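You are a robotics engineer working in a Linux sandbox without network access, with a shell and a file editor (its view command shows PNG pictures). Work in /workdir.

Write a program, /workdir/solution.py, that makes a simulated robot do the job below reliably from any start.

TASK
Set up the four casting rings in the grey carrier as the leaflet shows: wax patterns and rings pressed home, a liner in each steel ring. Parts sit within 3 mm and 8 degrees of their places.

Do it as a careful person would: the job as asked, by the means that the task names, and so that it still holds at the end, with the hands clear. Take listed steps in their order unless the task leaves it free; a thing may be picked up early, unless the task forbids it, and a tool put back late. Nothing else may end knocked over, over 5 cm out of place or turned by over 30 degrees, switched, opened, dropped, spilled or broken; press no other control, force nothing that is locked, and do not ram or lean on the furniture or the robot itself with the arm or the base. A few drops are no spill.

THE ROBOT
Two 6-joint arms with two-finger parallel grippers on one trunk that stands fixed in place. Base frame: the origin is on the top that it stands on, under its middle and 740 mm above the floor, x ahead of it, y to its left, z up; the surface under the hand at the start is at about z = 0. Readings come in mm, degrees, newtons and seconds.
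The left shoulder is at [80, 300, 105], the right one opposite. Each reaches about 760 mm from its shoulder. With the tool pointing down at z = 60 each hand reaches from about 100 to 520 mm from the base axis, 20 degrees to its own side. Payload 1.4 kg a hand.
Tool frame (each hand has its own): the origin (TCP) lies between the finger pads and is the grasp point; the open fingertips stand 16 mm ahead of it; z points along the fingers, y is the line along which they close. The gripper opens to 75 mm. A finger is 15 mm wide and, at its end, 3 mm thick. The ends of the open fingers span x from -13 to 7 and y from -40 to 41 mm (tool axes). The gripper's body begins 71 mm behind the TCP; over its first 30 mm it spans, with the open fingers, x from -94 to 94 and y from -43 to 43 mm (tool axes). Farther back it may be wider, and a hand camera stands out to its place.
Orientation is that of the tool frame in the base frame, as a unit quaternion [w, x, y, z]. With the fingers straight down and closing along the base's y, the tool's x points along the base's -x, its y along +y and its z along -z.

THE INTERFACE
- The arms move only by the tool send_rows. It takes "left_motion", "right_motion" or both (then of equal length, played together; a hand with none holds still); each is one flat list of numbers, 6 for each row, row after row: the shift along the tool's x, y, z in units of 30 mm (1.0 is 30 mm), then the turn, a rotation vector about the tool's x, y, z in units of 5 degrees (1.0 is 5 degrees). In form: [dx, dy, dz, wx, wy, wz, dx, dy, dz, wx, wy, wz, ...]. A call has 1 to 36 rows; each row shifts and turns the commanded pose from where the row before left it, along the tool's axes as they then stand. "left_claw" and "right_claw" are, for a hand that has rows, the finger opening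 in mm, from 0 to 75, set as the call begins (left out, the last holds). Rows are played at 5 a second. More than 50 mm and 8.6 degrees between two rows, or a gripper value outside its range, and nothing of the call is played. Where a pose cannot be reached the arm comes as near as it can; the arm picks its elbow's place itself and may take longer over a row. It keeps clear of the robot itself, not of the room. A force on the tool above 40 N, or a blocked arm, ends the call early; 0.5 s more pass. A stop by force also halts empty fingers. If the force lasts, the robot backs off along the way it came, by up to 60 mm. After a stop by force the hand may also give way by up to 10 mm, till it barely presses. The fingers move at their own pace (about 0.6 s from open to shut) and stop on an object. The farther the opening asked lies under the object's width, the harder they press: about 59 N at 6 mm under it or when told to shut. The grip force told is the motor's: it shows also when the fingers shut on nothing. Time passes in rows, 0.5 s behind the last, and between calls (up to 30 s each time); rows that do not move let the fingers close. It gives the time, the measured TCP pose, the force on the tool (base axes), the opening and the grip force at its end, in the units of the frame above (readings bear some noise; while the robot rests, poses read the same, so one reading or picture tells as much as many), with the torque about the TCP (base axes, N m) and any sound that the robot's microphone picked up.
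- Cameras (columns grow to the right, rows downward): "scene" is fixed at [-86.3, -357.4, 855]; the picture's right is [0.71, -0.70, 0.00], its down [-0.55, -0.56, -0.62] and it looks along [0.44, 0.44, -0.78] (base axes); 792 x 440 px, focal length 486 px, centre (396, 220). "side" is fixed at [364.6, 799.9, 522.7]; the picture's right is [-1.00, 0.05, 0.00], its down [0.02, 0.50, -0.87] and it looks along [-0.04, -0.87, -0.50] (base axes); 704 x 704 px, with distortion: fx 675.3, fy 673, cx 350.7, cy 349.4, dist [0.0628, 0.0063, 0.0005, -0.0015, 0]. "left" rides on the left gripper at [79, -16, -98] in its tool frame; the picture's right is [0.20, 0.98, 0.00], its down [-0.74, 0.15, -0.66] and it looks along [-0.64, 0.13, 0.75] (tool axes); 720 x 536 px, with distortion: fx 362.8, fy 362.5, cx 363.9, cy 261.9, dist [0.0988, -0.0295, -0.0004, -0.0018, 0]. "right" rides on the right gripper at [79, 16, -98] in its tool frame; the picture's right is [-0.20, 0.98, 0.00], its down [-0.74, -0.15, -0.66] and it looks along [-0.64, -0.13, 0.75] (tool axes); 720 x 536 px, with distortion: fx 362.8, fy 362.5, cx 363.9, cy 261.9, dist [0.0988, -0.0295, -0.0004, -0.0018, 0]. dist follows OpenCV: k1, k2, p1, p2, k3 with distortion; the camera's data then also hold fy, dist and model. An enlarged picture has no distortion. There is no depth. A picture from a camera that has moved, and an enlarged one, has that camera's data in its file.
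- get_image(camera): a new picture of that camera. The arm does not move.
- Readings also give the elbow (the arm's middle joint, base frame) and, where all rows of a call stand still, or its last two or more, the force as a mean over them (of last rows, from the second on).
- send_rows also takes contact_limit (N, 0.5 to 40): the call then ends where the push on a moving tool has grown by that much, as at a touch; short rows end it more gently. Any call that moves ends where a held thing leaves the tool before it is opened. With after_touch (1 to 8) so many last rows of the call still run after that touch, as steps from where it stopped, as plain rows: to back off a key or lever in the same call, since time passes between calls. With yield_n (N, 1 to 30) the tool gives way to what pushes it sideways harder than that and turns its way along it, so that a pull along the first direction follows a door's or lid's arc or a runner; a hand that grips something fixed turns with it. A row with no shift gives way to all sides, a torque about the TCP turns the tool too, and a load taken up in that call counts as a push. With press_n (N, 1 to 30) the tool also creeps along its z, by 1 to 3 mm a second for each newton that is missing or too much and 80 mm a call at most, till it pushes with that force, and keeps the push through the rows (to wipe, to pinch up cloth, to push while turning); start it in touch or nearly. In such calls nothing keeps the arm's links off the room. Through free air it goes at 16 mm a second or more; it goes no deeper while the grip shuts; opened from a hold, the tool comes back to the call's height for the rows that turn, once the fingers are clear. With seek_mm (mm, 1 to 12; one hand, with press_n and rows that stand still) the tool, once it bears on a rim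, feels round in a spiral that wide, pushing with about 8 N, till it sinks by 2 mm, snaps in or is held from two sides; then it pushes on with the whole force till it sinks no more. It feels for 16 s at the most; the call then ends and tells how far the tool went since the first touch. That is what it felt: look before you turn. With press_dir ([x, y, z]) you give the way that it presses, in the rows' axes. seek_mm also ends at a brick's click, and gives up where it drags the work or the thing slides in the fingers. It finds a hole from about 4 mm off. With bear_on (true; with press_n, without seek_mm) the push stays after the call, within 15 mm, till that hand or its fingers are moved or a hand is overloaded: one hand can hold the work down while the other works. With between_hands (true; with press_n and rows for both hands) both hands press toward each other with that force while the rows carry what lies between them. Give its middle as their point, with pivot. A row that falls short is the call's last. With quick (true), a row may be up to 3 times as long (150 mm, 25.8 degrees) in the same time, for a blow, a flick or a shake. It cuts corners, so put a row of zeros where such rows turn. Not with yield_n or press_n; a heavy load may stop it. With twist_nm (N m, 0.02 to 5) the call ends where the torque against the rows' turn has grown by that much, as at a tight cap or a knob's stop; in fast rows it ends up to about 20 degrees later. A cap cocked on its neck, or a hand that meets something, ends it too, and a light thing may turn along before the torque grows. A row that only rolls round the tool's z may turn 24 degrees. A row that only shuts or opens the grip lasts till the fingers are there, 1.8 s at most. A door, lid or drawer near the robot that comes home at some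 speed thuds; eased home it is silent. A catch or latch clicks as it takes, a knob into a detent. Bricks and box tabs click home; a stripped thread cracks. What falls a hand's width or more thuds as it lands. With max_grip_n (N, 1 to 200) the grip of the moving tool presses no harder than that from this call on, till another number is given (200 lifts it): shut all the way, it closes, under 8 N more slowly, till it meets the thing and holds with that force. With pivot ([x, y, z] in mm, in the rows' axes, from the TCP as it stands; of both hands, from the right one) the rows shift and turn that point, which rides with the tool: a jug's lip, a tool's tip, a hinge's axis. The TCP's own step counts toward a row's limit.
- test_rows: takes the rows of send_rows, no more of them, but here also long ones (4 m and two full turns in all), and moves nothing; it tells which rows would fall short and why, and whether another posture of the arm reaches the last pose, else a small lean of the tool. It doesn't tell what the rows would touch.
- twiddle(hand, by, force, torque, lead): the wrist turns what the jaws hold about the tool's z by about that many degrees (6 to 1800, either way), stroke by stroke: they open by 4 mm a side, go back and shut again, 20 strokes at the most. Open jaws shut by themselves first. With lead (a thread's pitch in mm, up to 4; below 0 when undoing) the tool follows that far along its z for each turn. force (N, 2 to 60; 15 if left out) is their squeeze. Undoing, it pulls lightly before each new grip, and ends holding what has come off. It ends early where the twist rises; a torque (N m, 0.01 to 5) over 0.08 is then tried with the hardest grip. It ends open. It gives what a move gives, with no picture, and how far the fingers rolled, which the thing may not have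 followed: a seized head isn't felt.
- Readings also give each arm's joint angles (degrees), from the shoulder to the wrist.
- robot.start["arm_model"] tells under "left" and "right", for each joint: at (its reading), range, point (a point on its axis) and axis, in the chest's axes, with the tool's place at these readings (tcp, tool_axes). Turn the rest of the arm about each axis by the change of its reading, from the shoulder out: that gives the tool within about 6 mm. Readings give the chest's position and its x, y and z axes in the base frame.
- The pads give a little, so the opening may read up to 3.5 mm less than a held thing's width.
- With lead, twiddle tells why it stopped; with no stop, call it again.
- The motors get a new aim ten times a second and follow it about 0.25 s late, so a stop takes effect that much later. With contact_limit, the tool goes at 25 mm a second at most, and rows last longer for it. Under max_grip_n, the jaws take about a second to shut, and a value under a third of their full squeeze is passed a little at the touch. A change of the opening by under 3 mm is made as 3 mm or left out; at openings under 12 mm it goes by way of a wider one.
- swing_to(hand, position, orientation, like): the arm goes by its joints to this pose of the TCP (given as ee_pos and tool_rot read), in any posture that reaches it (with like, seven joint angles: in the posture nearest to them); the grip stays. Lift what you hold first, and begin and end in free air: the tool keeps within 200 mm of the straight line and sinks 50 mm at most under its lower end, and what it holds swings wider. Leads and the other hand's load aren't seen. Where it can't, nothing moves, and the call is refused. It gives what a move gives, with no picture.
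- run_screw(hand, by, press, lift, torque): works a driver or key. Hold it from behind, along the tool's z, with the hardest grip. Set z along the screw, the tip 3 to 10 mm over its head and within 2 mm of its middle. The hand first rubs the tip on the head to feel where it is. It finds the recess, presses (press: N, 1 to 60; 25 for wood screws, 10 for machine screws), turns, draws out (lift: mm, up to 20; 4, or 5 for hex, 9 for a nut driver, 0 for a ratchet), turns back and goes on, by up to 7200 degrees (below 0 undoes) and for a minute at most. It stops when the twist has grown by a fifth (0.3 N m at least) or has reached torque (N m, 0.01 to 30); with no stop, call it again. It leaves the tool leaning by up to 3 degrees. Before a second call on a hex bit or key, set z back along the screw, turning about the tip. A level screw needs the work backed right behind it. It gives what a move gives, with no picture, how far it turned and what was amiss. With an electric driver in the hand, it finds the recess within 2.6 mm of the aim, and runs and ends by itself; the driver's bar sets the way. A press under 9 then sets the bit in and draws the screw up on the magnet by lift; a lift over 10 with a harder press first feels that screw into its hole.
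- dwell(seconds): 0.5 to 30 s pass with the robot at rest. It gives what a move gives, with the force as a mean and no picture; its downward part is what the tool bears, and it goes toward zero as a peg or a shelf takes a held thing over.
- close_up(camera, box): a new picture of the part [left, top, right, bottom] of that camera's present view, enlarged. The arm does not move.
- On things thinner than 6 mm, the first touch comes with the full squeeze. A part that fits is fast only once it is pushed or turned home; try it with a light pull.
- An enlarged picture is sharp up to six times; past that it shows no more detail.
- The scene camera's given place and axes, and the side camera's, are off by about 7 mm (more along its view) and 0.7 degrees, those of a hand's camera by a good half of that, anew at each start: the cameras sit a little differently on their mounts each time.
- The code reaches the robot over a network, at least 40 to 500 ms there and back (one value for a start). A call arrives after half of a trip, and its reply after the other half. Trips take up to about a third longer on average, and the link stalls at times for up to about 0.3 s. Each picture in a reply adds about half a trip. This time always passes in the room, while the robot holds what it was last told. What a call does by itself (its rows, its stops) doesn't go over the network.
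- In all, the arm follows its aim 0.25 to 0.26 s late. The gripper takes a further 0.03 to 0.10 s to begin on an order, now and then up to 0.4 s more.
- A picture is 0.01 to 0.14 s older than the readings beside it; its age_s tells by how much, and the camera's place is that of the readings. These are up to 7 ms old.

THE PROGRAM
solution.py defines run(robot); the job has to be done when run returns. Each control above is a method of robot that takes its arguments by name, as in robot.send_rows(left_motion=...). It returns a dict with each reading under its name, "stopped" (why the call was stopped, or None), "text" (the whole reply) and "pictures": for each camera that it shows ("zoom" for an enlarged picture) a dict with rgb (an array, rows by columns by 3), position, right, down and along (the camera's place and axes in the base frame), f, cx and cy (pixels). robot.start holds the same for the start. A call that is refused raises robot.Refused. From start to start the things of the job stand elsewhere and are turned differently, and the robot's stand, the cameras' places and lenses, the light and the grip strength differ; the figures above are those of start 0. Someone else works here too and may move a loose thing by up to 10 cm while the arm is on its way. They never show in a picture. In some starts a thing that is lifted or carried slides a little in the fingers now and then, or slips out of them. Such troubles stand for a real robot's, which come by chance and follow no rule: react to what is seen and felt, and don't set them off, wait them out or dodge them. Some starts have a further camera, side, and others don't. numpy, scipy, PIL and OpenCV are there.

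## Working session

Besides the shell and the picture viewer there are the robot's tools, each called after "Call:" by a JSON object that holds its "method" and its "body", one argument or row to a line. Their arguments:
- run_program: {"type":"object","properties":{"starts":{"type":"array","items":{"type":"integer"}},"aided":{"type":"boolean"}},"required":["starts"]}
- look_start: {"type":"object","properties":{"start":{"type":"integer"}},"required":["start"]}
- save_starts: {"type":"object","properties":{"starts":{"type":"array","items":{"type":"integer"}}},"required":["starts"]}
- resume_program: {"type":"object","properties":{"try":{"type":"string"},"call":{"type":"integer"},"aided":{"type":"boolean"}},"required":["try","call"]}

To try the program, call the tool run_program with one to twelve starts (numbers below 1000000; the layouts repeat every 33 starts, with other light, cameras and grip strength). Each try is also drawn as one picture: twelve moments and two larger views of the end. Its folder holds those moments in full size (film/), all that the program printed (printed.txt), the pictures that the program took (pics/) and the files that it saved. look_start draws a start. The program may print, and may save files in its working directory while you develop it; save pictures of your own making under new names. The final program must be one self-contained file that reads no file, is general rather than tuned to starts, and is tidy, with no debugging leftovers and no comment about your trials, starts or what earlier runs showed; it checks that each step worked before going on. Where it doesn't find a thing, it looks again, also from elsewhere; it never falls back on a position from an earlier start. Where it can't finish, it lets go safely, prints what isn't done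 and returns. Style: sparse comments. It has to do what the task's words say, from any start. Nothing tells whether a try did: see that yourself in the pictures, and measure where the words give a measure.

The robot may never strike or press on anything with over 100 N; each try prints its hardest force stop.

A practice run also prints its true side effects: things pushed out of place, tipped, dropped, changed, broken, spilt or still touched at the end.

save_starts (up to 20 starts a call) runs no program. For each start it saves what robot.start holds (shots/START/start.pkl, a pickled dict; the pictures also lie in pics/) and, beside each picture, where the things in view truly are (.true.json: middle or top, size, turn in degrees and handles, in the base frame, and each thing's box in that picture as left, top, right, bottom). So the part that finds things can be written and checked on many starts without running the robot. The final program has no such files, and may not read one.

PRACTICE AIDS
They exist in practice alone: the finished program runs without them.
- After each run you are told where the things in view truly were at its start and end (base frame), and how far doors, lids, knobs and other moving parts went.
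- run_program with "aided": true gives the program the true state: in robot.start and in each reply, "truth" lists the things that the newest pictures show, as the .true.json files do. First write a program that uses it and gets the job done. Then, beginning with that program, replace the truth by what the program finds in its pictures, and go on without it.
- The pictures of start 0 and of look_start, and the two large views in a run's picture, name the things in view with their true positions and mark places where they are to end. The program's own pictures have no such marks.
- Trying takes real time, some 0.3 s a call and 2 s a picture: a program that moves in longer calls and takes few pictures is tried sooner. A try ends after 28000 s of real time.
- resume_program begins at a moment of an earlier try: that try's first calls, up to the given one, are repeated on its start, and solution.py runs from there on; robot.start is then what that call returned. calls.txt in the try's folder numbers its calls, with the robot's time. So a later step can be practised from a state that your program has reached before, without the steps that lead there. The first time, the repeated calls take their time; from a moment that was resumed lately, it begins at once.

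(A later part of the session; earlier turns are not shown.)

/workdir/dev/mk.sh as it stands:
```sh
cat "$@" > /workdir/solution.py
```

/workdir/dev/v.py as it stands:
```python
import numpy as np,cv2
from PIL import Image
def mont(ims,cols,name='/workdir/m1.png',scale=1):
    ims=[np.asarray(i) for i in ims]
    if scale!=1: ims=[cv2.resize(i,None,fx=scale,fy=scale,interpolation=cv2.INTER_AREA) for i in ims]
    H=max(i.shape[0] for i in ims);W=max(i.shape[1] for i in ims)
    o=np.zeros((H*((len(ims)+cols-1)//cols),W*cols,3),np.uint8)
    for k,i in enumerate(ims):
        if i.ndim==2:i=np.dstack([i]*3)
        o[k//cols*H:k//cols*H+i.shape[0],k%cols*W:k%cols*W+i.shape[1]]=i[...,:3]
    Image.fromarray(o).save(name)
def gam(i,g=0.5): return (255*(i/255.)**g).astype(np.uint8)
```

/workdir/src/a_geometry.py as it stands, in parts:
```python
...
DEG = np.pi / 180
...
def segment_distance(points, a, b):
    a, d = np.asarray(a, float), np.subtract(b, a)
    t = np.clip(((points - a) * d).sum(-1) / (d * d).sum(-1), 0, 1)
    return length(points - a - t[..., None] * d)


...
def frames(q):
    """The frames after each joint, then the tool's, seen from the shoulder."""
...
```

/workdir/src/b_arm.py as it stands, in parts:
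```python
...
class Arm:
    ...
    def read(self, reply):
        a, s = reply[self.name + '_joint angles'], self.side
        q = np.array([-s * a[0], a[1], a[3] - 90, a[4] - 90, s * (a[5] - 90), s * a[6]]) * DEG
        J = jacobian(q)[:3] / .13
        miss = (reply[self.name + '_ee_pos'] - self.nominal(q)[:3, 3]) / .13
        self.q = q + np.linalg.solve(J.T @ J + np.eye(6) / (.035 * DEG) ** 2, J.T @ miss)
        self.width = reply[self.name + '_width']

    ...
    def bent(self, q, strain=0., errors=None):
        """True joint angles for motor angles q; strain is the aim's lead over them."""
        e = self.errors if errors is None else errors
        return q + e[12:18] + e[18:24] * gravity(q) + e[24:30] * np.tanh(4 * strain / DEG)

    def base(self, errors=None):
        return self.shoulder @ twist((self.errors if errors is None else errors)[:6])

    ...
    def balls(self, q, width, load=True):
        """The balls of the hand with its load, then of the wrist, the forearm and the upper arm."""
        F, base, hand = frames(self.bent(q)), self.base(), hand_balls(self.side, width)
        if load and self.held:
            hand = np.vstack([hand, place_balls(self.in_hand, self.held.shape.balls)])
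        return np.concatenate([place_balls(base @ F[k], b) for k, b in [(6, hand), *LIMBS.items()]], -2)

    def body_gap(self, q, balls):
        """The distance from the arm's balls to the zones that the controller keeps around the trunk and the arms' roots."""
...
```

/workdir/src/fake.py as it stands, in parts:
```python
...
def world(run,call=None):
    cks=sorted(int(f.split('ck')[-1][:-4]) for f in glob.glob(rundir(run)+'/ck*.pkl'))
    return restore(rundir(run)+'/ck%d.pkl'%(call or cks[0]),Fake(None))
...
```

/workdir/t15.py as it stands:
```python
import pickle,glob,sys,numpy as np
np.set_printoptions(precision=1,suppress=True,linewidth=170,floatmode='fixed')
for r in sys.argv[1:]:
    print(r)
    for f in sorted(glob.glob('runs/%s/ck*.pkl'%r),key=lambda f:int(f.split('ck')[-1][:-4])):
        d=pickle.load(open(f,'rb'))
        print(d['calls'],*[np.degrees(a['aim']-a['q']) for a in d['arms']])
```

```bash
cd /workdir; for s in 73 67 91 70; do echo "=== $s"; grep -E 'SETBACK|END|!!.*stopped|refused|free hands|cannot insp|short' runs/034_start$s/log.txt | cut -c1-330; done
```

```text
=== 73
[815] !! send_rows stopped in row 6 (right hand): the held thing left the tool; the commanded pose is now the measured one []
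[815] short ["right joints allow a turn about the tool's z of: [50.0, -200.0]", 'stopped in row 6 (right hand): the held thing left the tool; the commanded pose is now the measured one'] [ 18.2 -26.8  43.8 -22.6 -13.7 -61.1] [ 17.4 -27.8  42.8 -21.4 -13.6 -60.4]
[817] SETBACK green silicone ring stopped in row 6 (right hand): the held thing left the tool; the commanded pose is now the measured one
[1034] SETBACK large steel ring the fingers met something
[1116] refused right hand would fall short: row 4 (row 4: the arm would meet the robot's body; short by 11.0 mm and 0.0 degrees; no clear posture reaches the last pose from here; it does with the tool turned by [-12 [ 54.2 -20.4  43.8 -10.2  40.9  87.4] [ 55.8 -20.7  54.6 -27.7  40.1  85.2]
[1116] SETBACK large steel ring the arm cannot go there
[1128] refused right hand would fall short: row 4 (row 4: the arm would meet the robot's body; short by 8.0 mm and 0.0 degrees; no clear posture reaches the last pose from here; it does with the tool turned by [-9.0 [ 58.1 -20.8  42.9 -11.6  37.7  80.1] [ 59.5 -21.3  53.8 -28.8  36.8  79.5]
[1128] SETBACK large steel ring the arm cannot go there
[1150] short ["left hand out of reach, approached as far as the arm can: row 1 (row 1: the arm would meet the robot's body; short by 11.0 mm and 2.0 degrees)", "left joints allow a turn about the tool's z of: [50.0, 0.0]"] [-82.2  34.9 -13.1 -35.  -12.4  37.9] [-83.8  38.2 -16.1 -35.9 -11.4  38.4]
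[1152] SETBACK large steel ring the arm fell short
[1237] short ["right hand out of reach, approached as far as the arm can: row 1 (row 1: the arm would meet the robot's body; short by 5.0 mm and 2.0 degrees)", "right joints allow a turn about the tool's z of: [30.0, 0.0]"] [ 62.9 -20.8  52.4 -28.7  33.4  74. ] [ 61.6 -18.3  52.7 -29.5  33.5  75. ]
[1239] SETBACK large steel ring the arm fell short
[1261] short ["left hand out of reach, approached as far as the arm can: row 1 (row 1: the arm would meet the robot's body; short by 4.0 mm and 2.0 degrees)", "left joints allow a turn about the tool's z of: [40.0, 0.0]"] [-83.5  34.6 -12.7 -35.8 -11.7  39.9] [-83.2  36.  -11.4 -37.1  -9.3  42.1]
[1263] SETBACK large steel ring the arm fell short
[1540] END t=2835
=== 67
[323] SETBACK yellow sprue base it did not go home
[513] SETBACK green wax pattern the hand does not see its place
[658] !! send_rows stopped in row 3 (left hand): the held thing left the tool; the commanded pose is now the measured one []
[658] short ["left joints allow a turn about the tool's z of: [210.0, -30.0]", 'stopped in row 3 (left hand): the held thing left the tool; the commanded pose is now the measured one'] [-42.5  23.6  19.2 -28.4 -44.2  83.4] [-43.   24.2  18.9 -27.1 -43.2  82.7]
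[660] SETBACK green wax pattern stopped in row 3 (left hand): the held thing left the tool; the commanded pose is now the measured one
[1340] refused left hand would fall short: row 24 (row 24: joint 4 at its end (1 is at the shoulder); short by 6.0 mm and 2.0 degrees; another posture of the arm reaches the last pose) [ 55.3 -24.3   3.7 -10.6  -0.9  -0.7] [-68.3 -50.9  22.7 -10.4   1.6 -41.7]
[1341] refused left hand would fall short: row 23 (row 23: joint 4 at its end (1 is at the shoulder); short by 7.0 mm and 5.0 degrees; another posture of the arm reaches the last pose) [ 55.3 -24.3   3.7 -10.6  -0.9  -0.7] [-76.4 -68.8   9.1  -3.9  -4.9 -38.1]
[1342] refused left hand would fall short: row 10, 11, 15, 16, 17, 18, 19, 20, 21, 22, 23, 24, 25, 26 (row 10: the arm can't take that pose from this posture; short by 4.0 mm and 1.0 degrees; another posture of the  [ 55.3 -24.3   3.7 -10.6  -0.9  -0.7] [-89.3 -56.5  34.3  -9.6   2.4 -50.4]
[1374] refused left hand would fall short: row 17 (row 17: joint 4 at its end (1 is at the shoulder); short by 11.0 mm and 2.0 degrees; another posture of the arm reaches the last pose) [ 55.3 -24.3   3.7 -10.6  -0.9  -0.7] [ 12.2  -1.1 -26.2  -3.7   0.9   2.9]
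[1385] SETBACK small ring liner it does not stand in its place
[1438] SETBACK small ring liner it does not stand in its place
[1643] END t=2928
=== 91
[115] refused right hand would fall short: row 4, 5 (row 4: the arm would meet the other arm; short by 20.0 mm and 4.0 degrees; no clear posture reaches the last pose from here; it does with the tool turned by [-11 [ 78.3  44.9 -49.4 -32.4 -12.6 -42.7] [ 85.6  17.6 -16.2 -42.7 -26.7 -26.3]
[116] refused right hand would fall short: row 15 (row 15: the arm would meet the other arm; short by 7.0 mm and 1.0 degrees; no clear posture reaches the last pose from here; it does with the tool turned by [-11.0 [ 78.3  44.9 -49.4 -32.4 -12.6 -42.7] [ 85.6  17.6 -16.2 -42.7 -26.7 -28. ]
[117] refused right hand would fall short: row 18, 19 (row 18: the arm would meet the other arm; short by 20.0 mm and 3.0 degrees; no clear posture reaches the last pose from here; it does with the tool turned by [ [ 78.3  44.9 -49.4 -32.4 -12.6 -42.7] [ 85.6  21.  -16.2 -39.9 -26.7 -28. ]
[375] SETBACK yellow sprue base it did not go home
[410] SETBACK yellow sprue base it did not go home
[483] SETBACK blue sprue base it did not go home
[649] SETBACK green wax pattern the grip missed it
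[731] !! send_rows stopped in row 3 (left hand): the held thing left the tool; the commanded pose is now the measured one []
[731] short ["left joints allow a turn about the tool's z of: [190.0, -10.0]", 'stopped in row 3 (left hand): the held thing left the tool; the commanded pose is now the measured one'] [ 97.8   5.7  52.8 -28.3 -46.6  53.6] [ 97.2   7.   52.3 -29.4 -45.2  54.1]
[733] SETBACK green wax pattern stopped in row 3 (left hand): the held thing left the tool; the commanded pose is now the measured one
[1136] SETBACK small steel ring it did not go home
[1628] END t=2914
=== 70
[171] SETBACK red sprue base it does not stand in its place
[1504] SETBACK large ring liner it does not stand in its place
[1611] END t=3189
```

```bash
cd /workdir; awk -F'[][]' '$2>=1000 && $2<=1345' runs/034_start73/log.txt | cut -c1-260 | head -120
```

```text
[1001] !! send_rows None ['heard: snap']
[1001]    force [-1.8  1.2 20. ] [ 4.3  5.1 -2.1]
[1006] ===== large steel ring t=2010 cpu=339 rss=494
[1014] #230 inspect share 0.81 [133.3 -66.2  27.2] 0.04
[1014] plan large steel ring worth 17.0 left tilt 15 roll 0 False Grip(height=36, girth=np.float64(50.0), opening=np.float64(68.0)) 0
[1021] #231 pregrasp share 0.74
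[1034] grasp miss False [ -3.4  -3.4 -10.    2.5   1.4  -0.1] 10.51
[1034] SETBACK large steel ring the fingers met something
[1039] ===== large steel ring t=2047 cpu=343 rss=494
[1045] #232 inspect share 0.10 [123.9 -65.3  19.8] 2.23
[1045] #233 around share 0.22 0.04 [  79.3 -117.8   25.1] 3.71 -3.45
[1045] #234 around share 0.20 0.04 [  79.  -117.1   24.6] 1.82 -3.17
[1045] #235 around share 0.28 0.1 [  76.9 -127.7   33. ] 54.79 -2.99
[1045] #236 around share 0.21 0.1 [  80.3 -108.3   47.6] 55.18 11.68
[1045] #237 around share 0.19 0.1 [187.7 -39.8  36.5] 51.23 0.13
[1104] carrier [294.5  11.8] 0.78
[1104] carrier [293.7  11.7] 0.85
[1104] found [('large steel ring', array([  60.9, -141.8,   24.3]), 3)]
[1110] #238 inspect share 0.70 [  61.5 -141.    24.8] 89.9
[1110] plan large steel ring worth 5.4 right tilt 40 roll 12 False Grip(height=36, girth=np.float64(50.0), opening=np.float64(68.0)) 0
[1115] #239 pregrasp share 0.74
[1116] refused right hand would fall short: row 4 (row 4: the arm would meet the robot's body; short by 11.0 mm and 0.0 degrees; no clear posture reaches the last pose from here; it does with the tool turned by [-12 [ 54.2 -20.4  43.8 -10.2  40.9  87.4] [ 55.8
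[1116] SETBACK large steel ring the arm cannot go there
[1118] ===== large steel ring t=2178 cpu=384 rss=518
[1124] #240 inspect share 0.78 [  61.2 -140.8   24.9] 89.94
[1124] plan large steel ring worth -4.3 right tilt 37 roll 12 False Grip(height=36, girth=np.float64(50.0), opening=np.float64(68.0)) 0
[1127] #241 pregrasp share 0.70
[1128] refused right hand would fall short: row 4 (row 4: the arm would meet the robot's body; short by 8.0 mm and 0.0 degrees; no clear posture reaches the last pose from here; it does with the tool turned by [-9.0 [ 58.1 -20.8  42.9 -11.6  37.7  80.1] [ 59.5
[1128] SETBACK large steel ring the arm cannot go there
[1132] ===== large steel ring t=2198 cpu=389 rss=518
[1138] #242 inspect share 0.81 [  61.  -141.2   25.7] 89.58
[1138] plan large steel ring worth -4.0 left tilt 15 roll -15 True Grip(height=36, girth=np.float64(50.0), opening=np.float64(68.0)) 0
[1147] #243 pregrasp share 0.73
[1150] short ["left hand out of reach, approached as far as the arm can: row 1 (row 1: the arm would meet the robot's body; short by 11.0 mm and 2.0 degrees)", "left joints allow a turn about the tool's z of: [50.0, 0.0]"] [-82.2  34.9 -13.1 -35.  -12.4  37.9]
[1152] SETBACK large steel ring the arm fell short
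[1154] ===== large steel ring t=2229 cpu=394 rss=518
[1160] #244 inspect share 0.58 [  61.6 -140.5   23.9] 89.62
[1221] carrier [293.4  12.1] 0.86
[1221] carrier [293.4  12.1] 0.86
[1221] found [('large steel ring', array([  59.9, -142.1,   24.6]), 2)]
[1227] #245 inspect share 0.68 [  61.7 -141.4   24.4] 89.79
[1227] plan large steel ring worth -18.0 right tilt 33 roll 13 True Grip(height=36, girth=np.float64(50.0), opening=np.float64(59.0)) 0
[1232] #246 pregrasp share 0.67
[1237] short ["right hand out of reach, approached as far as the arm can: row 1 (row 1: the arm would meet the robot's body; short by 5.0 mm and 2.0 degrees)", "right joints allow a turn about the tool's z of: [30.0, 0.0]"] [ 62.9 -20.8  52.4 -28.7  33.4  74. 
[1239] SETBACK large steel ring the arm fell short
[1243] ===== large steel ring t=2349 cpu=424 rss=518
[1249] #247 inspect share 0.73 [  62.7 -138.6   24.7] 89.84
[1249] plan large steel ring worth -13.7 left tilt 15 roll -15 True Grip(height=36, girth=np.float64(50.0), opening=np.float64(68.0)) 4
[1258] #248 pregrasp share 0.73
[1261] short ["left hand out of reach, approached as far as the arm can: row 1 (row 1: the arm would meet the robot's body; short by 4.0 mm and 2.0 degrees)", "left joints allow a turn about the tool's z of: [40.0, 0.0]"] [-83.5  34.6 -12.7 -35.8 -11.7  39.9] 
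[1263] SETBACK large steel ring the arm fell short
[1265] ===== large steel ring t=2378 cpu=431 rss=518
[1273] #249 inspect share 0.73 [  62.9 -138.2   26.3] 89.77
[1273] plan large steel ring worth -26.3 right tilt 33 roll 13 True Grip(height=36, girth=np.float64(50.0), opening=np.float64(59.0)) 4
[1276] #250 pregrasp share 0.65
[1280] grasp miss True [-0.2  0.2  0.8 -0.3 -0.1 -0.8] -0.55
[1282] width 49.2 50.0
[1285] #251 held share 0.44 [-1.2 -0.6  0.3 -3.3  1.  -5.8]
[1290] set down 0.25
[1303] #252 inspect share 0.81 [438.7  13.5  25.7] 89.73
[1303] plan large steel ring worth 20.0 right tilt 34 roll 0 False Grip(height=36, girth=np.float64(50.0), opening=np.float64(68.0)) 0
[1310] #253 pregrasp share 0.69
[1314] grasp miss True [ 0.4 -0.3  1.2 -0.6 -0.5 -1.3] -1.19
[1316] width 49.5 50.0
[1319] #254 held share 0.80 [-0.6 -0.1  0.2 -1.  -0.  -1.5]
[1319] fitting 15.0 tilt 56
[1327] witness [-104.3  199.6   80.7] 0.11
[1328] #255 anchor share 0.89 [ 0.2  0.7 -0.9]
[1329] #256 anchor share 0.82 [-0.2  1.   0.8]
[1329] #257 held share 0.77 [ 0.3  0.1 -0.4 -0.2  0.   0.2]
[1334] #258 anchor share 0.80 [ 1.2  0.5 -0.9]
[1335] #259 anchor share 0.67 [-0.3  1.1  0.8]
[1335] #260 held share 0.78 [-0.   0.  -0.   2.  -0.  -1.4]
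[1335] off hover [ 0.3  2.5 -2.2  0.8  0.7 -0. ]
[1337] #261 anchor share 0.82 [ 1.2  0.7 -0.4]
[1338] #262 anchor share 0.71 [-0.3  1.2  0.8]
[1338] #263 held share 0.79 [ 0.   0.  -0.   2.1 -0.  -1.4]
[1338] off hover [ 0.3  0.1 -1.7  0.6  0.5 -0. ]
[1339] lowered -2.08 [-1.3 -0.1 -6.1]
[1340] #264 anchor share 0.81 [ 0.3  0.7 -0.7]
[1341] #265 anchor share 0.73 [-0.9  1.   0.6]
[1341] #266 held share 0.75 [ 0.1  0.1 -0.3 -1.3  0.2  0.9]
[1341] seen at [-0.3 -0.2 -5.6] 1.1
```

```bash
cd /workdir; sed -n 1012,1042p runs/034_start73/calls.txt | cut -c1-220; cat m.py; python3 m.py 034_start73 0.6 230 231 232
```

```text
1012 1662.0 s test_rows
1013 1667.2 s send_rows
1014 1667.4 s close_up
1015 1669.5 s test_rows
1016 1675.0 s send_rows
1017 1675.1 s test_rows
1018 1682.9 s send_rows
1019 1683.0 s test_rows
1020 1683.8 s send_rows
1021 1683.9 s close_up
1022 1684.5 s test_rows
1023 1686.3 s send_rows
1024 1687.5 s send_rows
1025 1689.0 s send_rows
1026 1690.4 s send_rows
1027 1691.6 s send_rows
1028 1692.8 s send_rows
1029 1694.0 s send_rows
1030 1695.2 s send_rows
1031 1696.7 s send_rows
1032 1697.9 s send_rows
1033 1699.1 s send_rows
1034 1700.3 s send_rows
1035 1701.3 s send_rows
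1036 1701.4 s test_rows
1037 1703.4 s send_rows
1038 1703.6 s test_rows
1039 1708.8 s send_rows
1040 1710.0 s test_rows
1041 1715.8 s send_rows
1042 1715.9 s close_up
import sys,cv2,glob,numpy as np
sys.path.insert(0,'/workdir/dev')
from v import mont
d=glob.glob('/workdir/runs/%s*'%sys.argv[1])[0];ims=[]
sc=float(sys.argv[2])
for n in sys.argv[3:]:
    im=cv2.imread(f'{d}/v{int(n):03d}.jpg')[...,::-1]
    ims+=[im[:,i:i+720] for i in range(0,im.shape[1],720)]
mont(ims,min(len(ims),int(2.05/sc)),scale=sc)
```

View /workdir/m1.png

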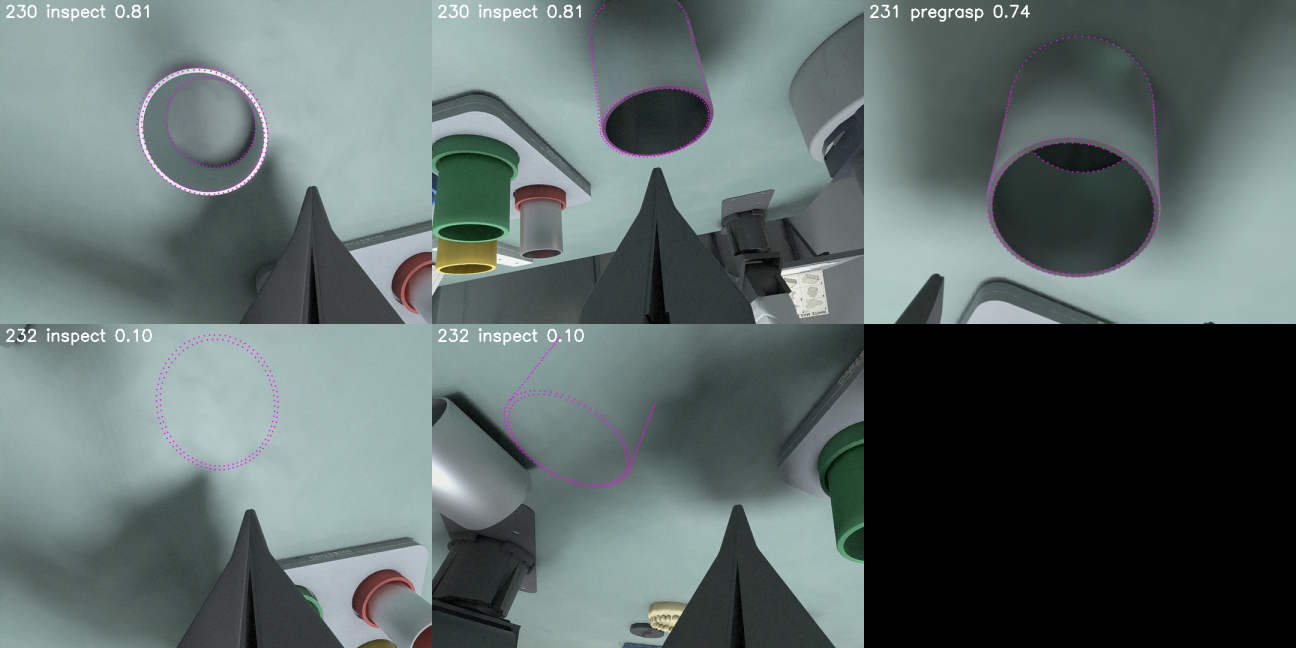

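```bash
cd /workdir; python3 t15.py 034_start73 2>&1 | tail -30 | cut -c1-200; awk -F'[][]' '$2>=810 && $2<=1006' runs/034_start73/log.txt | grep -E 'plan|grasp miss|=====|SETB' | cut -c1-200
```

```text
034_start73
137 [-0.4 -0.3  0.4  0.7  0.6  1.2] [-0.6 -0.7  1.2  1.1 -1.1  0.7]
213 [-0.3 -1.8  0.6 -0.7 -0.9 -0.7] [-0.1 -0.3  0.4  0.4 -0.7  0.3]
253 [ 0.5 -0.4  0.4  0.7 -0.8  0.5] [ 0.4  1.2 -1.6 -1.0 -1.0 -0.7]
293 [-0.4  1.3 -1.6 -0.6  0.7 -0.9] [-0.6 -0.2  0.6  0.8  0.2  0.8]
328 [ 0.0  0.2 -0.6  1.1 -0.5 -0.4] [ 0.4  0.9 -0.1 -2.1 -1.0  0.7]
438 [ 0.2 -0.4 -1.4  1.2  0.1  0.0] [-0.4 -0.5 -0.2  1.0 -0.1  0.4]
537 [ 0.1 -0.8 -1.2  1.6  0.9  0.8] [-0.4 -1.8 -0.9  1.3  0.9 -0.1]
599 [ 0.1  1.7 -2.1  1.7 -0.5  0.0] [-1.0 -0.9 -0.2  1.4 -0.3  1.2]
692 [-0.1  2.2 -2.8  2.1 -0.0 -0.5] [-1.2 -0.4  0.6  1.0 -0.1  0.4]
796 [ 0.2  1.3 -2.7  2.3 -0.7  0.1] [-0.5 -0.7  0.2  0.8 -0.6 -0.2]
819 [ 0.1 -1.1  0.1  0.9 -0.3 -0.3] [-0.4  0.4 -0.7  1.1  0.9  0.7]
897 [-0.2 -1.5  0.4  1.9  0.8  0.8] [ 0.1  1.1 -2.0  1.9  0.1  0.0]
1006 [-0.9  1.4 -1.5  1.1 -0.8  0.2] [ 0.3 -0.2  0.4  0.9 -0.1 -0.9]
1039 [ 0.3 -2.0  1.7  1.6 -0.9 -1.1] [ 0.3 -0.4 -0.6  1.3 -1.0 -0.9]
1118 [ 0.0 -1.7  0.6 -0.5 -0.9  0.6] [ 0.5 -0.5  0.6 -1.4 -0.1 -0.1]
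1132 [ 0.0 -1.6  0.7 -0.4 -0.9  0.5] [ 0.5 -0.6  0.7 -1.5  0.2 -0.2]
1154 [ 0.2 -1.0  1.2  0.9  0.7 -0.6] [ 0.2 -0.2 -0.4 -0.8 -0.3  0.2]
1243 [ 0.2 -0.1 -0.1 -0.6 -0.6  0.5] [-0.5  0.6  0.7  1.2 -1.2 -0.7]
1265 [ 0.1 -0.8  0.8 -1.0 -0.6 -0.7] [-0.2 -0.3  0.5 -1.5  0.3  0.4]
1374 [-0.2 -0.3 -0.1 -0.9 -0.3 -0.6] [-0.4  1.5 -1.2  1.4  0.1 -0.1]
1486 [-0.1  1.5 -1.8  1.4  0.8  0.9] [-0.6 -0.1  0.6  1.3  1.1  0.8]
1540 [ 0.2 -0.6  0.5 -1.1  0.7  0.9] [-0.4 -0.4 -0.9  1.4  1.3  0.7]
[811] grasp miss True [ 0.  -0.4  1.3  0.9  0.1  1.2] -1.29
[817] SETBACK green silicone ring stopped in row 6 (right hand): the held thing left the tool; the commanded pose is now the measured one
[819] ===== green silicone ring t=1682 cpu=292 rss=494
[825] plan green silicone ring worth 14.4 right tilt 30 roll 0 False Grip(height=36, girth=np.float64(40.0), opening=np.float64(58.0)) 0
[832] grasp miss True [-0.3 -0.6 -0.6  0.3 -0.2 -1.2] 0.3
[897] ===== yellow silicone ring t=1856 cpu=321 rss=494
[903] plan yellow silicone ring worth 17.0 right tilt 15 roll 0 False Grip(height=36, girth=np.float64(45.0), opening=np.float64(63.0)) 0
[914] grasp miss True [-0.6  0.6  1.3 -0.  -0.6  1.8] -1.08
[1006] ===== large steel ring t=2010 cpu=339 rss=494
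```

```bash
cd /workdir; cat src/fake.py; cat src/mk.sh; grep -h -E "robot's body" runs/03[0-4]*/log.txt | wc -l;  grep -E "robot's body" runs/03[0-4]*/log.txt | sed -E 's/no clear posture.*\[-?[0-9.]* \[/[/' | cut -c1-330 | head -40
```

```text
import pickle,glob,sys
sys.path.insert(0,'/workdir/dev')
from v import mont,gam
for f in sorted(glob.glob('/workdir/src/[a-x]_*.py')): exec(compile(open(f).read(),f,'exec'))
np.set_printoptions(precision=2,suppress=True,linewidth=170)
def note(*a): print(*[round(float(x),2) if isinstance(x,(float,np.floating)) else x for x in a])
class Fake:
    class Refused(Exception):pass
    def __init__(s,start): s.start=start
def load(path,errors=True):
    d=pickle.load(open(path,'rb'));w=Job(Fake(d['start']))
    if errors:
        for a,e in zip(w.arms,d['errors']):a.errors=e
    for v in d['views']:
        o=View.__new__(View);o.__dict__.update(v);o.arm=w.arms[v['hand']=='right'];o.cache={};w.views.append(o)
    w.data=d;w.truth={t['name']:t for t in d['start'].get('truth',[])}
    return w
def rundir(run): return glob.glob('/workdir/runs/%s*'%run)[0]
def world(run,call=None):
    cks=sorted(int(f.split('ck')[-1][:-4]) for f in glob.glob(rundir(run)+'/ck*.pkl'))
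    return restore(rundir(run)+'/ck%d.pkl'%(call or cks[0]),Fake(None))
def shot(w,run,n):
    d=pickle.load(open(rundir(run)+'/v%03d.pkl'%n,'rb'));V=[]
    for v in d['views']:
        o=View.__new__(View);o.__dict__.update(v);o.arm=w.arms[v['arm']=='right'];o.cache={};V.append(o)
    P={p.name:p for p in w.parts};P['carrier']=w.carrier;S=[]
    for name,pose in d['screens']:P[name].pose=pose;S.append(P[name])
    P[d['name']].squash=d.get('squash')
    return V,P[d['name']],d['pose'],S
def draw(v,shape,T,screens=(),g=.6):
    im=gam(v.rgb,g).copy();pts,_=visible_outline(v,shape,T,2.,screens)
    for p in v.project(apply(T,pts)):cv2.circle(im,(int(round(p[0]*8)),int(round(p[1]*8))),10,(255,0,255),-1,cv2.LINE_AA,3)
    return im
# usage: mk.sh [resume checkpoint] [python expr of part indices] [experiment file]
cd /workdir/src; (cat [a-w]_*.py x_dev.py; echo; echo "RESUME='$1'"; echo "ONLY=${2:-range(14)}"; [ -n "$3" ] && cat $3) > /workdir/solution.py; true
10
runs/033_start43/log.txt:[862] short ["left hand out of reach, approached as far as the arm can: row 1 (row 1: the arm would meet the robot's body; short by 12.0 mm and 5.0 degrees)", "left joints allow a turn about the tool's z of: [0.0, -40.0]", 'hardest press of base, trunk or arm so far: 43 N', 'stops so far: 1'] [-55.9 -51.
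runs/033_start43/log.txt:[916] short ["left hand out of reach, approached as far as the arm can: row 1 (row 1: the arm would meet the robot's body; short by 5.0 mm and 4.0 degrees)", "left joints allow a turn about the tool's z of: [0.0, -30.0]", 'hardest press of base, trunk or arm so far: 43 N', 'stops so far: 1'] [-48.4 -58.6
runs/033_start43/log.txt:[970] short ["left hand out of reach, approached as far as the arm can: row 1 (row 1: the arm would meet the robot's body; short by 4.0 mm and 3.0 degrees)", "left joints allow a turn about the tool's z of: [0.0, -50.0]", 'hardest press of base, trunk or arm so far: 43 N', 'stops so far: 1'] [-51.4 -50.7
runs/033_start58/log.txt:[1190] short ["left hand out of reach, approached as far as the arm can: row 1 (row 1: the arm would meet the robot's body; short by 9.0 mm and 3.0 degrees)", "left joints allow a turn about the tool's z of: [90.0, 0.0]"] [ 99.6 -10.   58.8 -32.4 -47.4  64.5] [ 98.1  -8.8  59.2 -31.6 -46.9  62.5]
runs/034_start73/log.txt:[1116] refused right hand would fall short: row 4 (row 4: the arm would meet the robot's body; short by 11.0 mm and 0.0 degrees; [ 54.2 -20.4  43.8 -10.2  40.9  87.4] [ 55.8 -20.7  54.6 -27.7  40.1  85.2]
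runs/034_start73/log.txt:[1128] refused right hand would fall short: row 4 (row 4: the arm would meet the robot's body; short by 8.0 mm and 0.0 degrees; [ 58.1 -20.8  42.9 -11.6  37.7  80.1] [ 59.5 -21.3  53.8 -28.8  36.8  79.5]
runs/034_start73/log.txt:[1150] short ["left hand out of reach, approached as far as the arm can: row 1 (row 1: the arm would meet the robot's body; short by 11.0 mm and 2.0 degrees)", "left joints allow a turn about the tool's z of: [50.0, 0.0]"] [-82.2  34.9 -13.1 -35.  -12.4  37.9] [-83.8  38.2 -16.1 -35.9 -11.4  38.4]
runs/034_start73/log.txt:[1237] short ["right hand out of reach, approached as far as the arm can: row 1 (row 1: the arm would meet the robot's body; short by 5.0 mm and 2.0 degrees)", "right joints allow a turn about the tool's z of: [30.0, 0.0]"] [ 62.9 -20.8  52.4 -28.7  33.4  74. ] [ 61.6 -18.3  52.7 -29.5  33.5  75. ]
runs/034_start73/log.txt:[1261] short ["left hand out of reach, approached as far as the arm can: row 1 (row 1: the arm would meet the robot's body; short by 4.0 mm and 2.0 degrees)", "left joints allow a turn about the tool's z of: [40.0, 0.0]"] [-83.5  34.6 -12.7 -35.8 -11.7  39.9] [-83.2  36.  -11.4 -37.1  -9.3  42.1]
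runs/034_start76/log.txt:[1366] short ["left hand out of reach, approached as far as the arm can: row 33 (row 33: the arm would meet the robot's body; short by 3.0 mm and 0.0 degrees)", "left joints allow a turn about the tool's z of: [0.0, -90.0]", 'hardest press of base, trunk or arm so far: 44 N', 'stops so far: 4, the hardes
```

```bash
cd /workdir; cat > t16.py <<'E'
exec(open('/workdir/src/fake.py').read())
w=world('034_start73',1118)
def info(a,q,width):
    q=np.array(q)*DEG;balls=a.balls(q,width,False);p,r=balls[:,:3],balls[:,3]
    shoulder, elbow = ((a.base() @ f)[..., None, :3, 3] for f in frames(a.bent(q))[1:3])
    z=dict(near=segment_distance(p,(60,300*a.side,0),(60,300*a.side,90))-75,far=segment_distance(p,(60,-300*a.side,0),(60,-300*a.side,90))-75,
      upper=segment_distance(p,shoulder,elbow)-58,mast=segment_distance(p,(0,0,0),(-200,0,700))-45,foot=segment_distance(p,(0,0,0),(0,0,60))-68)
    print(a.name,q/DEG,'gap %.1f'%a.body_gap(q,balls),' '.join('%s %.0f(%d %s)'%(k,(v-r)[:-10].min(),(v-r)[:-10].argmin(),p[(v-r)[:-10].argmin()].round()) for k,v in z.items() if (v-r)[:-10].min()<60))
L,R=w.arms
info(R,[55.8,-20.7,54.6,-27.7,40.1,85.2],68);info(R,[59.5,-21.3,53.8,-28.8,36.8,79.5],68);info(R,[61.6,-18.3,52.7,-29.5,33.5,75],59)
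info(L,[-83.8,38.2,-16.1,-35.9,-11.4,38.4],68);info(L,[-83.2,36,-11.4,-37.1,-9.3,42.1],68)
info(L,[98.1,-8.8,59.2,-31.6,-46.9,62.5],30)
E
python3 t16.py
```

```text
right [ 55.8 -20.7  54.6 -27.7  40.1  85.2] gap 18.7 near 19(47 [  85. -198.   95.]) upper 19(47 [  85. -198.   95.])
right [ 59.5 -21.3  53.8 -28.8  36.8  79.5] gap 21.1 near 21(47 [  81. -195.   98.]) upper 21(47 [  81. -195.   98.]) foot 53(44 [ 82. -80. 126.])
right [ 61.6 -18.3  52.7 -29.5  33.5  75. ] gap 28.1 near 29(47 [  84. -188.   96.]) upper 28(47 [  84. -188.   96.]) foot 47(44 [ 82. -78. 116.])
left [-83.8  38.2 -16.1 -35.9 -11.4  38.4] gap 0.2 far 0(44 [  94. -222.  101.]) mast 19(75 [  4. -71. 134.]) foot 17(75 [  4. -71. 134.])
left [-83.2  36.  -11.4 -37.1  -9.3  42.1] gap 10.3 far 17(44 [ 106. -208.   94.]) mast 13(75 [  3. -66. 130.]) foot 10(75 [  3. -66. 130.])
left [ 98.1  -8.8  59.2 -31.6 -46.9  62.5] gap 30.4 near 30(54 [ 81. 420.  55.]) upper 32(57 [ 95. 417.  75.])
```

```bash
cd /workdir; awk -F'[][]' '$2>=300 && $2<=490' runs/034_start91/log.txt | cut -c1-200 | head -130
```

```text
[300]    force [-1.7 -0.8  2.4] [ 0.8  2.  -0.6]
[308] #46 anchor share 0.71 [ 0.5 -0.4 -1.9]
[311] #47 anchor share 0.77 [ 0.3 -1.1 -0. ]
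[311] #48 review share 0.78 [-0.9 -0.6 -0.1] 0.28 [77.5 76.8]
[311] ===== yellow sprue base t=709 cpu=149 rss=514
[317] #49 inspect share 0.91 [309.5 605.   10.4] 0.32
[317] plan yellow sprue base worth 20.0 left tilt 0 roll -0 False Grip(height=15.5, girth=np.float64(54.0), opening=np.float64(72.0)) 0
[320] #50 pregrasp share 0.88
[325] grasp miss True [ 0.8 -0.6  1.5  0.1  0.   2.5] -1.51
[327] width 50.9 54.0
[330] #51 held share 0.83 [ 1.   0.3  0.6 -0.2 -0.2  0.9]
[330] fitting 15.0 tilt 0
[333] #52 anchor share 0.75 [ 0.2 -1.   1.4]
[333] #53 held share 0.87 [ 0.  -0.   0.   0.   0.   1.2]
[336] #54 anchor share 0.69 [-0.4 -0.8  1.1]
[336] #55 held share 0.87 [ 0.   0.  -0.1  0.   0.1  0.4]
[336] off hover [-0.8  0.3  1.3  0.   0.2 -0. ]
[340] #56 anchor share 0.66 [-0.2 -0.9  0.7]
[340] #57 held share 0.87 [-0.  -0.  -0.   0.  -0.   0.4]
[340] off hover [-0.9  0.3 -2.1  0.3  0.6 -0. ]
[341] lowered -0.15 [ 0.1  0.1 -5.1]
[342] #58 anchor share 0.67 [-0.2 -0.8  0.6]
[342] #59 held share 0.84 [-0.6 -0.  -0.5  0.3  5.5  0.7]
[342] seen at [-0.7 -0.6 -4.6] 6.22
[348] #60 anchor share 0.70 [ 0.1 -1.2  0.8]
[348] #61 review share 0.89 [-0.4 -0.3  1. ] 5.63 [88.6 88.7]
[351] #62 anchor share 0.69 [ 0.7 -1.1  0.8]
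[354] #63 anchor share 0.76 [0.6 0.4 1.2]
[354] #64 review share 0.71 [-1.3 -0.3  2.2] 5.69 [71.1 71.2]
[357] #65 anchor share 0.73 [-0.1  0.   1.4]
[363] touch -1.11 [-1.2 -0.5 -0.6]
[364]    force [-0.2  0.6  1.1] [ 1.9  2.1 -3.3]
[372] #66 anchor share 0.74 [ 0.2 -0.4  0.3]
[375] #67 anchor share 0.76 [-0.7  0.7  1.1]
[375] #68 review share 0.81 [-1.4 -0.5  2.4] 6.06 [80.5 80.8]
[375] SETBACK yellow sprue base it did not go home
[380] ===== yellow sprue base t=813 cpu=166 rss=514
[383] #69 anchor share 0.78 [ 0.2 -0.2  0.2]
[386] #70 anchor share 0.75 [-0.5 -0.5 -0.1]
[386] #71 review share 0.86 [-1.2 -0.6  2.1] 5.83 [86.1 86.4]
[389] #72 anchor share 0.70 [ 0.3 -0.8  1.5]
[398] touch -1.31 [-0.5 -0.5 -0.8]
[399]    force [ 0.6 -0.2  2.7] [ 2.2  2.2 -3.3]
[407] #73 anchor share 0.75 [-0.1 -0.9  0.9]
[410] #74 anchor share 0.71 [ 0.4 -1.5  0.8]
[410] #75 review share 0.91 [-0.9 -0.3  1.6] 5.56 [91.4 91.1]
[410] SETBACK yellow sprue base it did not go home
[415] ===== blue sprue base t=855 cpu=174 rss=514
[421] #76 inspect share 0.93 [273.3 704.1  10.6] 0.33
[421] plan blue sprue base worth 18.6 left tilt 0 roll -0 False Grip(height=15.5, girth=np.float64(59.0), opening=75) 0
[424] #77 pregrasp share 0.84
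[431] grasp miss True [ 0.8 -0.7  0.4  0.3  1.1  2.8] -0.39
[433] width 56.4 59.0
[436] #78 held share 0.81 [-0.3  0.3  0.8  0.1 -0.5  2.5]
[436] fitting 15.0 tilt 2
[439] #79 anchor share 0.78 [-0.1  0.1  1.2]
[439] #80 held share 0.84 [-0.  -0.   0.1 -0.2 -0.   4.4]
[442] #81 anchor share 0.72 [-0.6  0.3  1.1]
[442] #82 held share 0.85 [ 0.1 -0.  -0.1  0.1  0.1  1.2]
[442] off hover [ 1.  -1.   3.2 -0.   0.  -0. ]
[448] #83 anchor share 0.73 [-0.4  1.   1. ]
[448] #84 held share 0.85 [-0.   0.   0.  -0.   0.   1.3]
[448] off hover [ 0.5 -0.4  0.1 -0.2  0.4 -0. ]
[451] #85 anchor share 0.74 [-0.2  1.1  1.2]
[451] #86 held share 0.85 [ 0.   0.  -0.  -0.1  0.   1.2]
[451] off hover [-0.3  0.1 -0.2 -0.2  0.4 -0. ]
[452] lowered 0.29 [-2.   0.  -4.7]
[453] #87 anchor share 0.65 [0.3 0.7 0.6]
[453] #88 held share 0.82 [-0.8  0.1 -0.2  0.7  4.7  1.2]
[453] seen at [-2.9  0.8 -3.9] 5.74
[459] #89 anchor share 0.78 [ 0.3 -0.3  1.5]
[459] #90 review share 0.89 [-1.5  1.4  1.2] 5.75 [88.9 89.2]
[462] #91 anchor share 0.67 [-0.3 -0.4 -0.4]
[465] #92 anchor share 0.69 [-0.6 -0.6  0.5]
[465] #93 review share 0.88 [-1.5  0.8  3. ] 5.71 [87.6 87.5]
[468] #94 anchor share 0.76 [ 0.6 -1.8  1.5]
[471] touch -0.59 [-1.1 -0.3 -0.1]
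[472]    force [-0.8  0.7  3.6] [ 4.3  0.6 -0.9]
[480] #95 anchor share 0.77 [-0.4 -0.5  1.3]
[483] #96 anchor share 0.75 [-1.   0.1  0.8]
[483] #97 review share 0.73 [-1.7  0.9  2.5] 6.27 [73.  73.1]
[483] SETBACK blue sprue base it did not go home
[488] ===== blue sprue base t=967 cpu=192 rss=514
```

```bash
cd /workdir; cat > t17.py <<'E'
import re,glob,sys
for f in sorted(glob.glob('runs/03[0-4]*/log.txt')):
    cur=None;rec=[]
    for l in open(f):
        if '=====' in l:
            if cur and 'base' in cur and any('touch' in r or 'SETB' in r for r in rec): print(f[5:16],cur,' | '.join(rec))
            cur=l.split('===== ')[1].split(' t=')[0];rec=[]
        elif 'seen at' in l: rec.append('seen '+l.split('seen at')[1].strip())
        elif 'review' in l: rec.append('rev '+' '.join(l.split('share')[1].split(']')[1].split()[:1]))
        elif 'touch' in l: rec.append('touch')
        elif 'SETB' in l: rec.append('SETB '+l.strip()[-20:])
E
python3 t17.py | cut -c1-220; grep -h -A0 'seen at' runs/03[34]*/log.txt | wc -l
```

```text
355Traceback (most recent call last):
  File "/workdir/t17.py", line 9, in <module>
    elif 'review' in l: rec.append('rev '+' '.join(l.split('share')[1].split(']')[1].split()[:1]))
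                                                   ~~~~~~~~~~~~~~~~^^^
IndexError: list index out of range
```

```bash
cd /workdir; cat > t18.py <<'E'
import re,glob,sys
import numpy as np
for f in sorted(glob.glob('runs/03[3-4]*/log.txt')):
    cur=None;rec=[];out=[]
    for l in open(f):
        if '=====' in l:
            cur=l.split('===== ')[1].split(' t=')[0]
        elif 'seen at' in l and sys.argv[1] in cur: out.append(l.strip().split()[-1])
        elif 'review' in l and sys.argv[1] in cur: out.append('(r%s)'%l.split('share')[1].split(']')[1].split()[0])
    print(f[5:16],' '.join(out))
E
python3 t18.py base; echo; python3 t18.py liner
```

```text
033_start34 7.74 (r6.99) (r0.16) 6.13 (r5.5) (r0.14) 1.2 (r0.21) (r0.36) (r0.18)
033_start35 4.02 (r0.21) 6.03 (r6.15) (r0.11) 6.13 (r7.43) (r0.12) 4.43 (r5.5) (r0.02)
033_start43 1.55 (r0.16) 3.49 (r0.31) 5.21 (r0.15) 4.87 (r5.26) (r0.06)
033_start58 6.69 (r0.41) 1.32 (r0.36) 5.77 (r0.12) 4.66 (r5.77) (r0.14)
034_start67 6.8 (r0.18) 8.17 (r6.56) (r6.75) (r2.17) 6.58 (r6.24) (r6.06) (r5.31) (r5.62) (r0.57) 5.14 (r0.06)
034_start68 0.86 (r0.29) 5.3 (r0.1) 5.04 (r5.66) (r6.13) (r0.58) 5.38 (r5.15) (r5.42) (r0.83)
034_start70 9.19 (r9.96) (r9.78) (r9.78) 8.05 (r0.2) 0.27 (r0.11) 1.61 (r0.22) 6.03 (r0.04)
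034_start73 7.83 (r7.55) (r7.84) (r0.23) 0.67 (r0.02) 0.95 (r0.11) 4.96 (r0.14)
034_start76 9.25 (r0.4) 2.75 (r0.11) 0.3 (r0.28) 4.28 (r4.83) (r5.38) (r0.37)
034_start91 7.81 (r7.17) (r7.0) (r0.37) 6.84 (r6.94) (r6.93) (r0.28) 6.22 (r5.63) (r5.69) (r6.06) (r5.83) (r5.56) 5.74 (r5.75) (r5.71) (r6.27) (r5.86) (r0.57) (r0.51)

033_start34 0.59 2.5 (r0.07) (r1.12) (r0.89) (r0.99) (r0.12)
033_start35 0.36 2.25 1.49 (r0.21) (r1.47) (r0.89) (r0.9) (r0.31)
033_start43 1.31 1.42 1.77 (r0.18) (r0.15) (r0.96) (r1.0) (r0.96) (r0.16)
033_start58 2.6 0.58 3.17 0.86 (r0.34) (r0.46) (r0.92) (r0.25) (r0.81) (r0.7) (r0.9) (r3.27) (r0.33)
034_start67 1.21 1.22 (r20.23) (r19.08) (r19.08) 0.44 (r28.35) (r26.58) (r26.58) 2.55 1.51 0.9 (r5.01) (r2.03) 0.28 (r0.25)
034_start68 1.14 (r0.39) 1.36 (r3.81) (r2.05)
034_start70 1.73 0.74 1.76 0.59 2.62 (r0.2) 0.8 (r14.85) (r14.83) (r14.83) 4.29 1.86 1.99 (r3.62) (r2.41)
034_start73 0.48 0.77 (r0.56) 1.31 (r0.26) (r0.15)
034_start76 
034_start91 1.37 0.96 (r0.15) 2.23 1.25 0.42 0.33 (r0.11)
```

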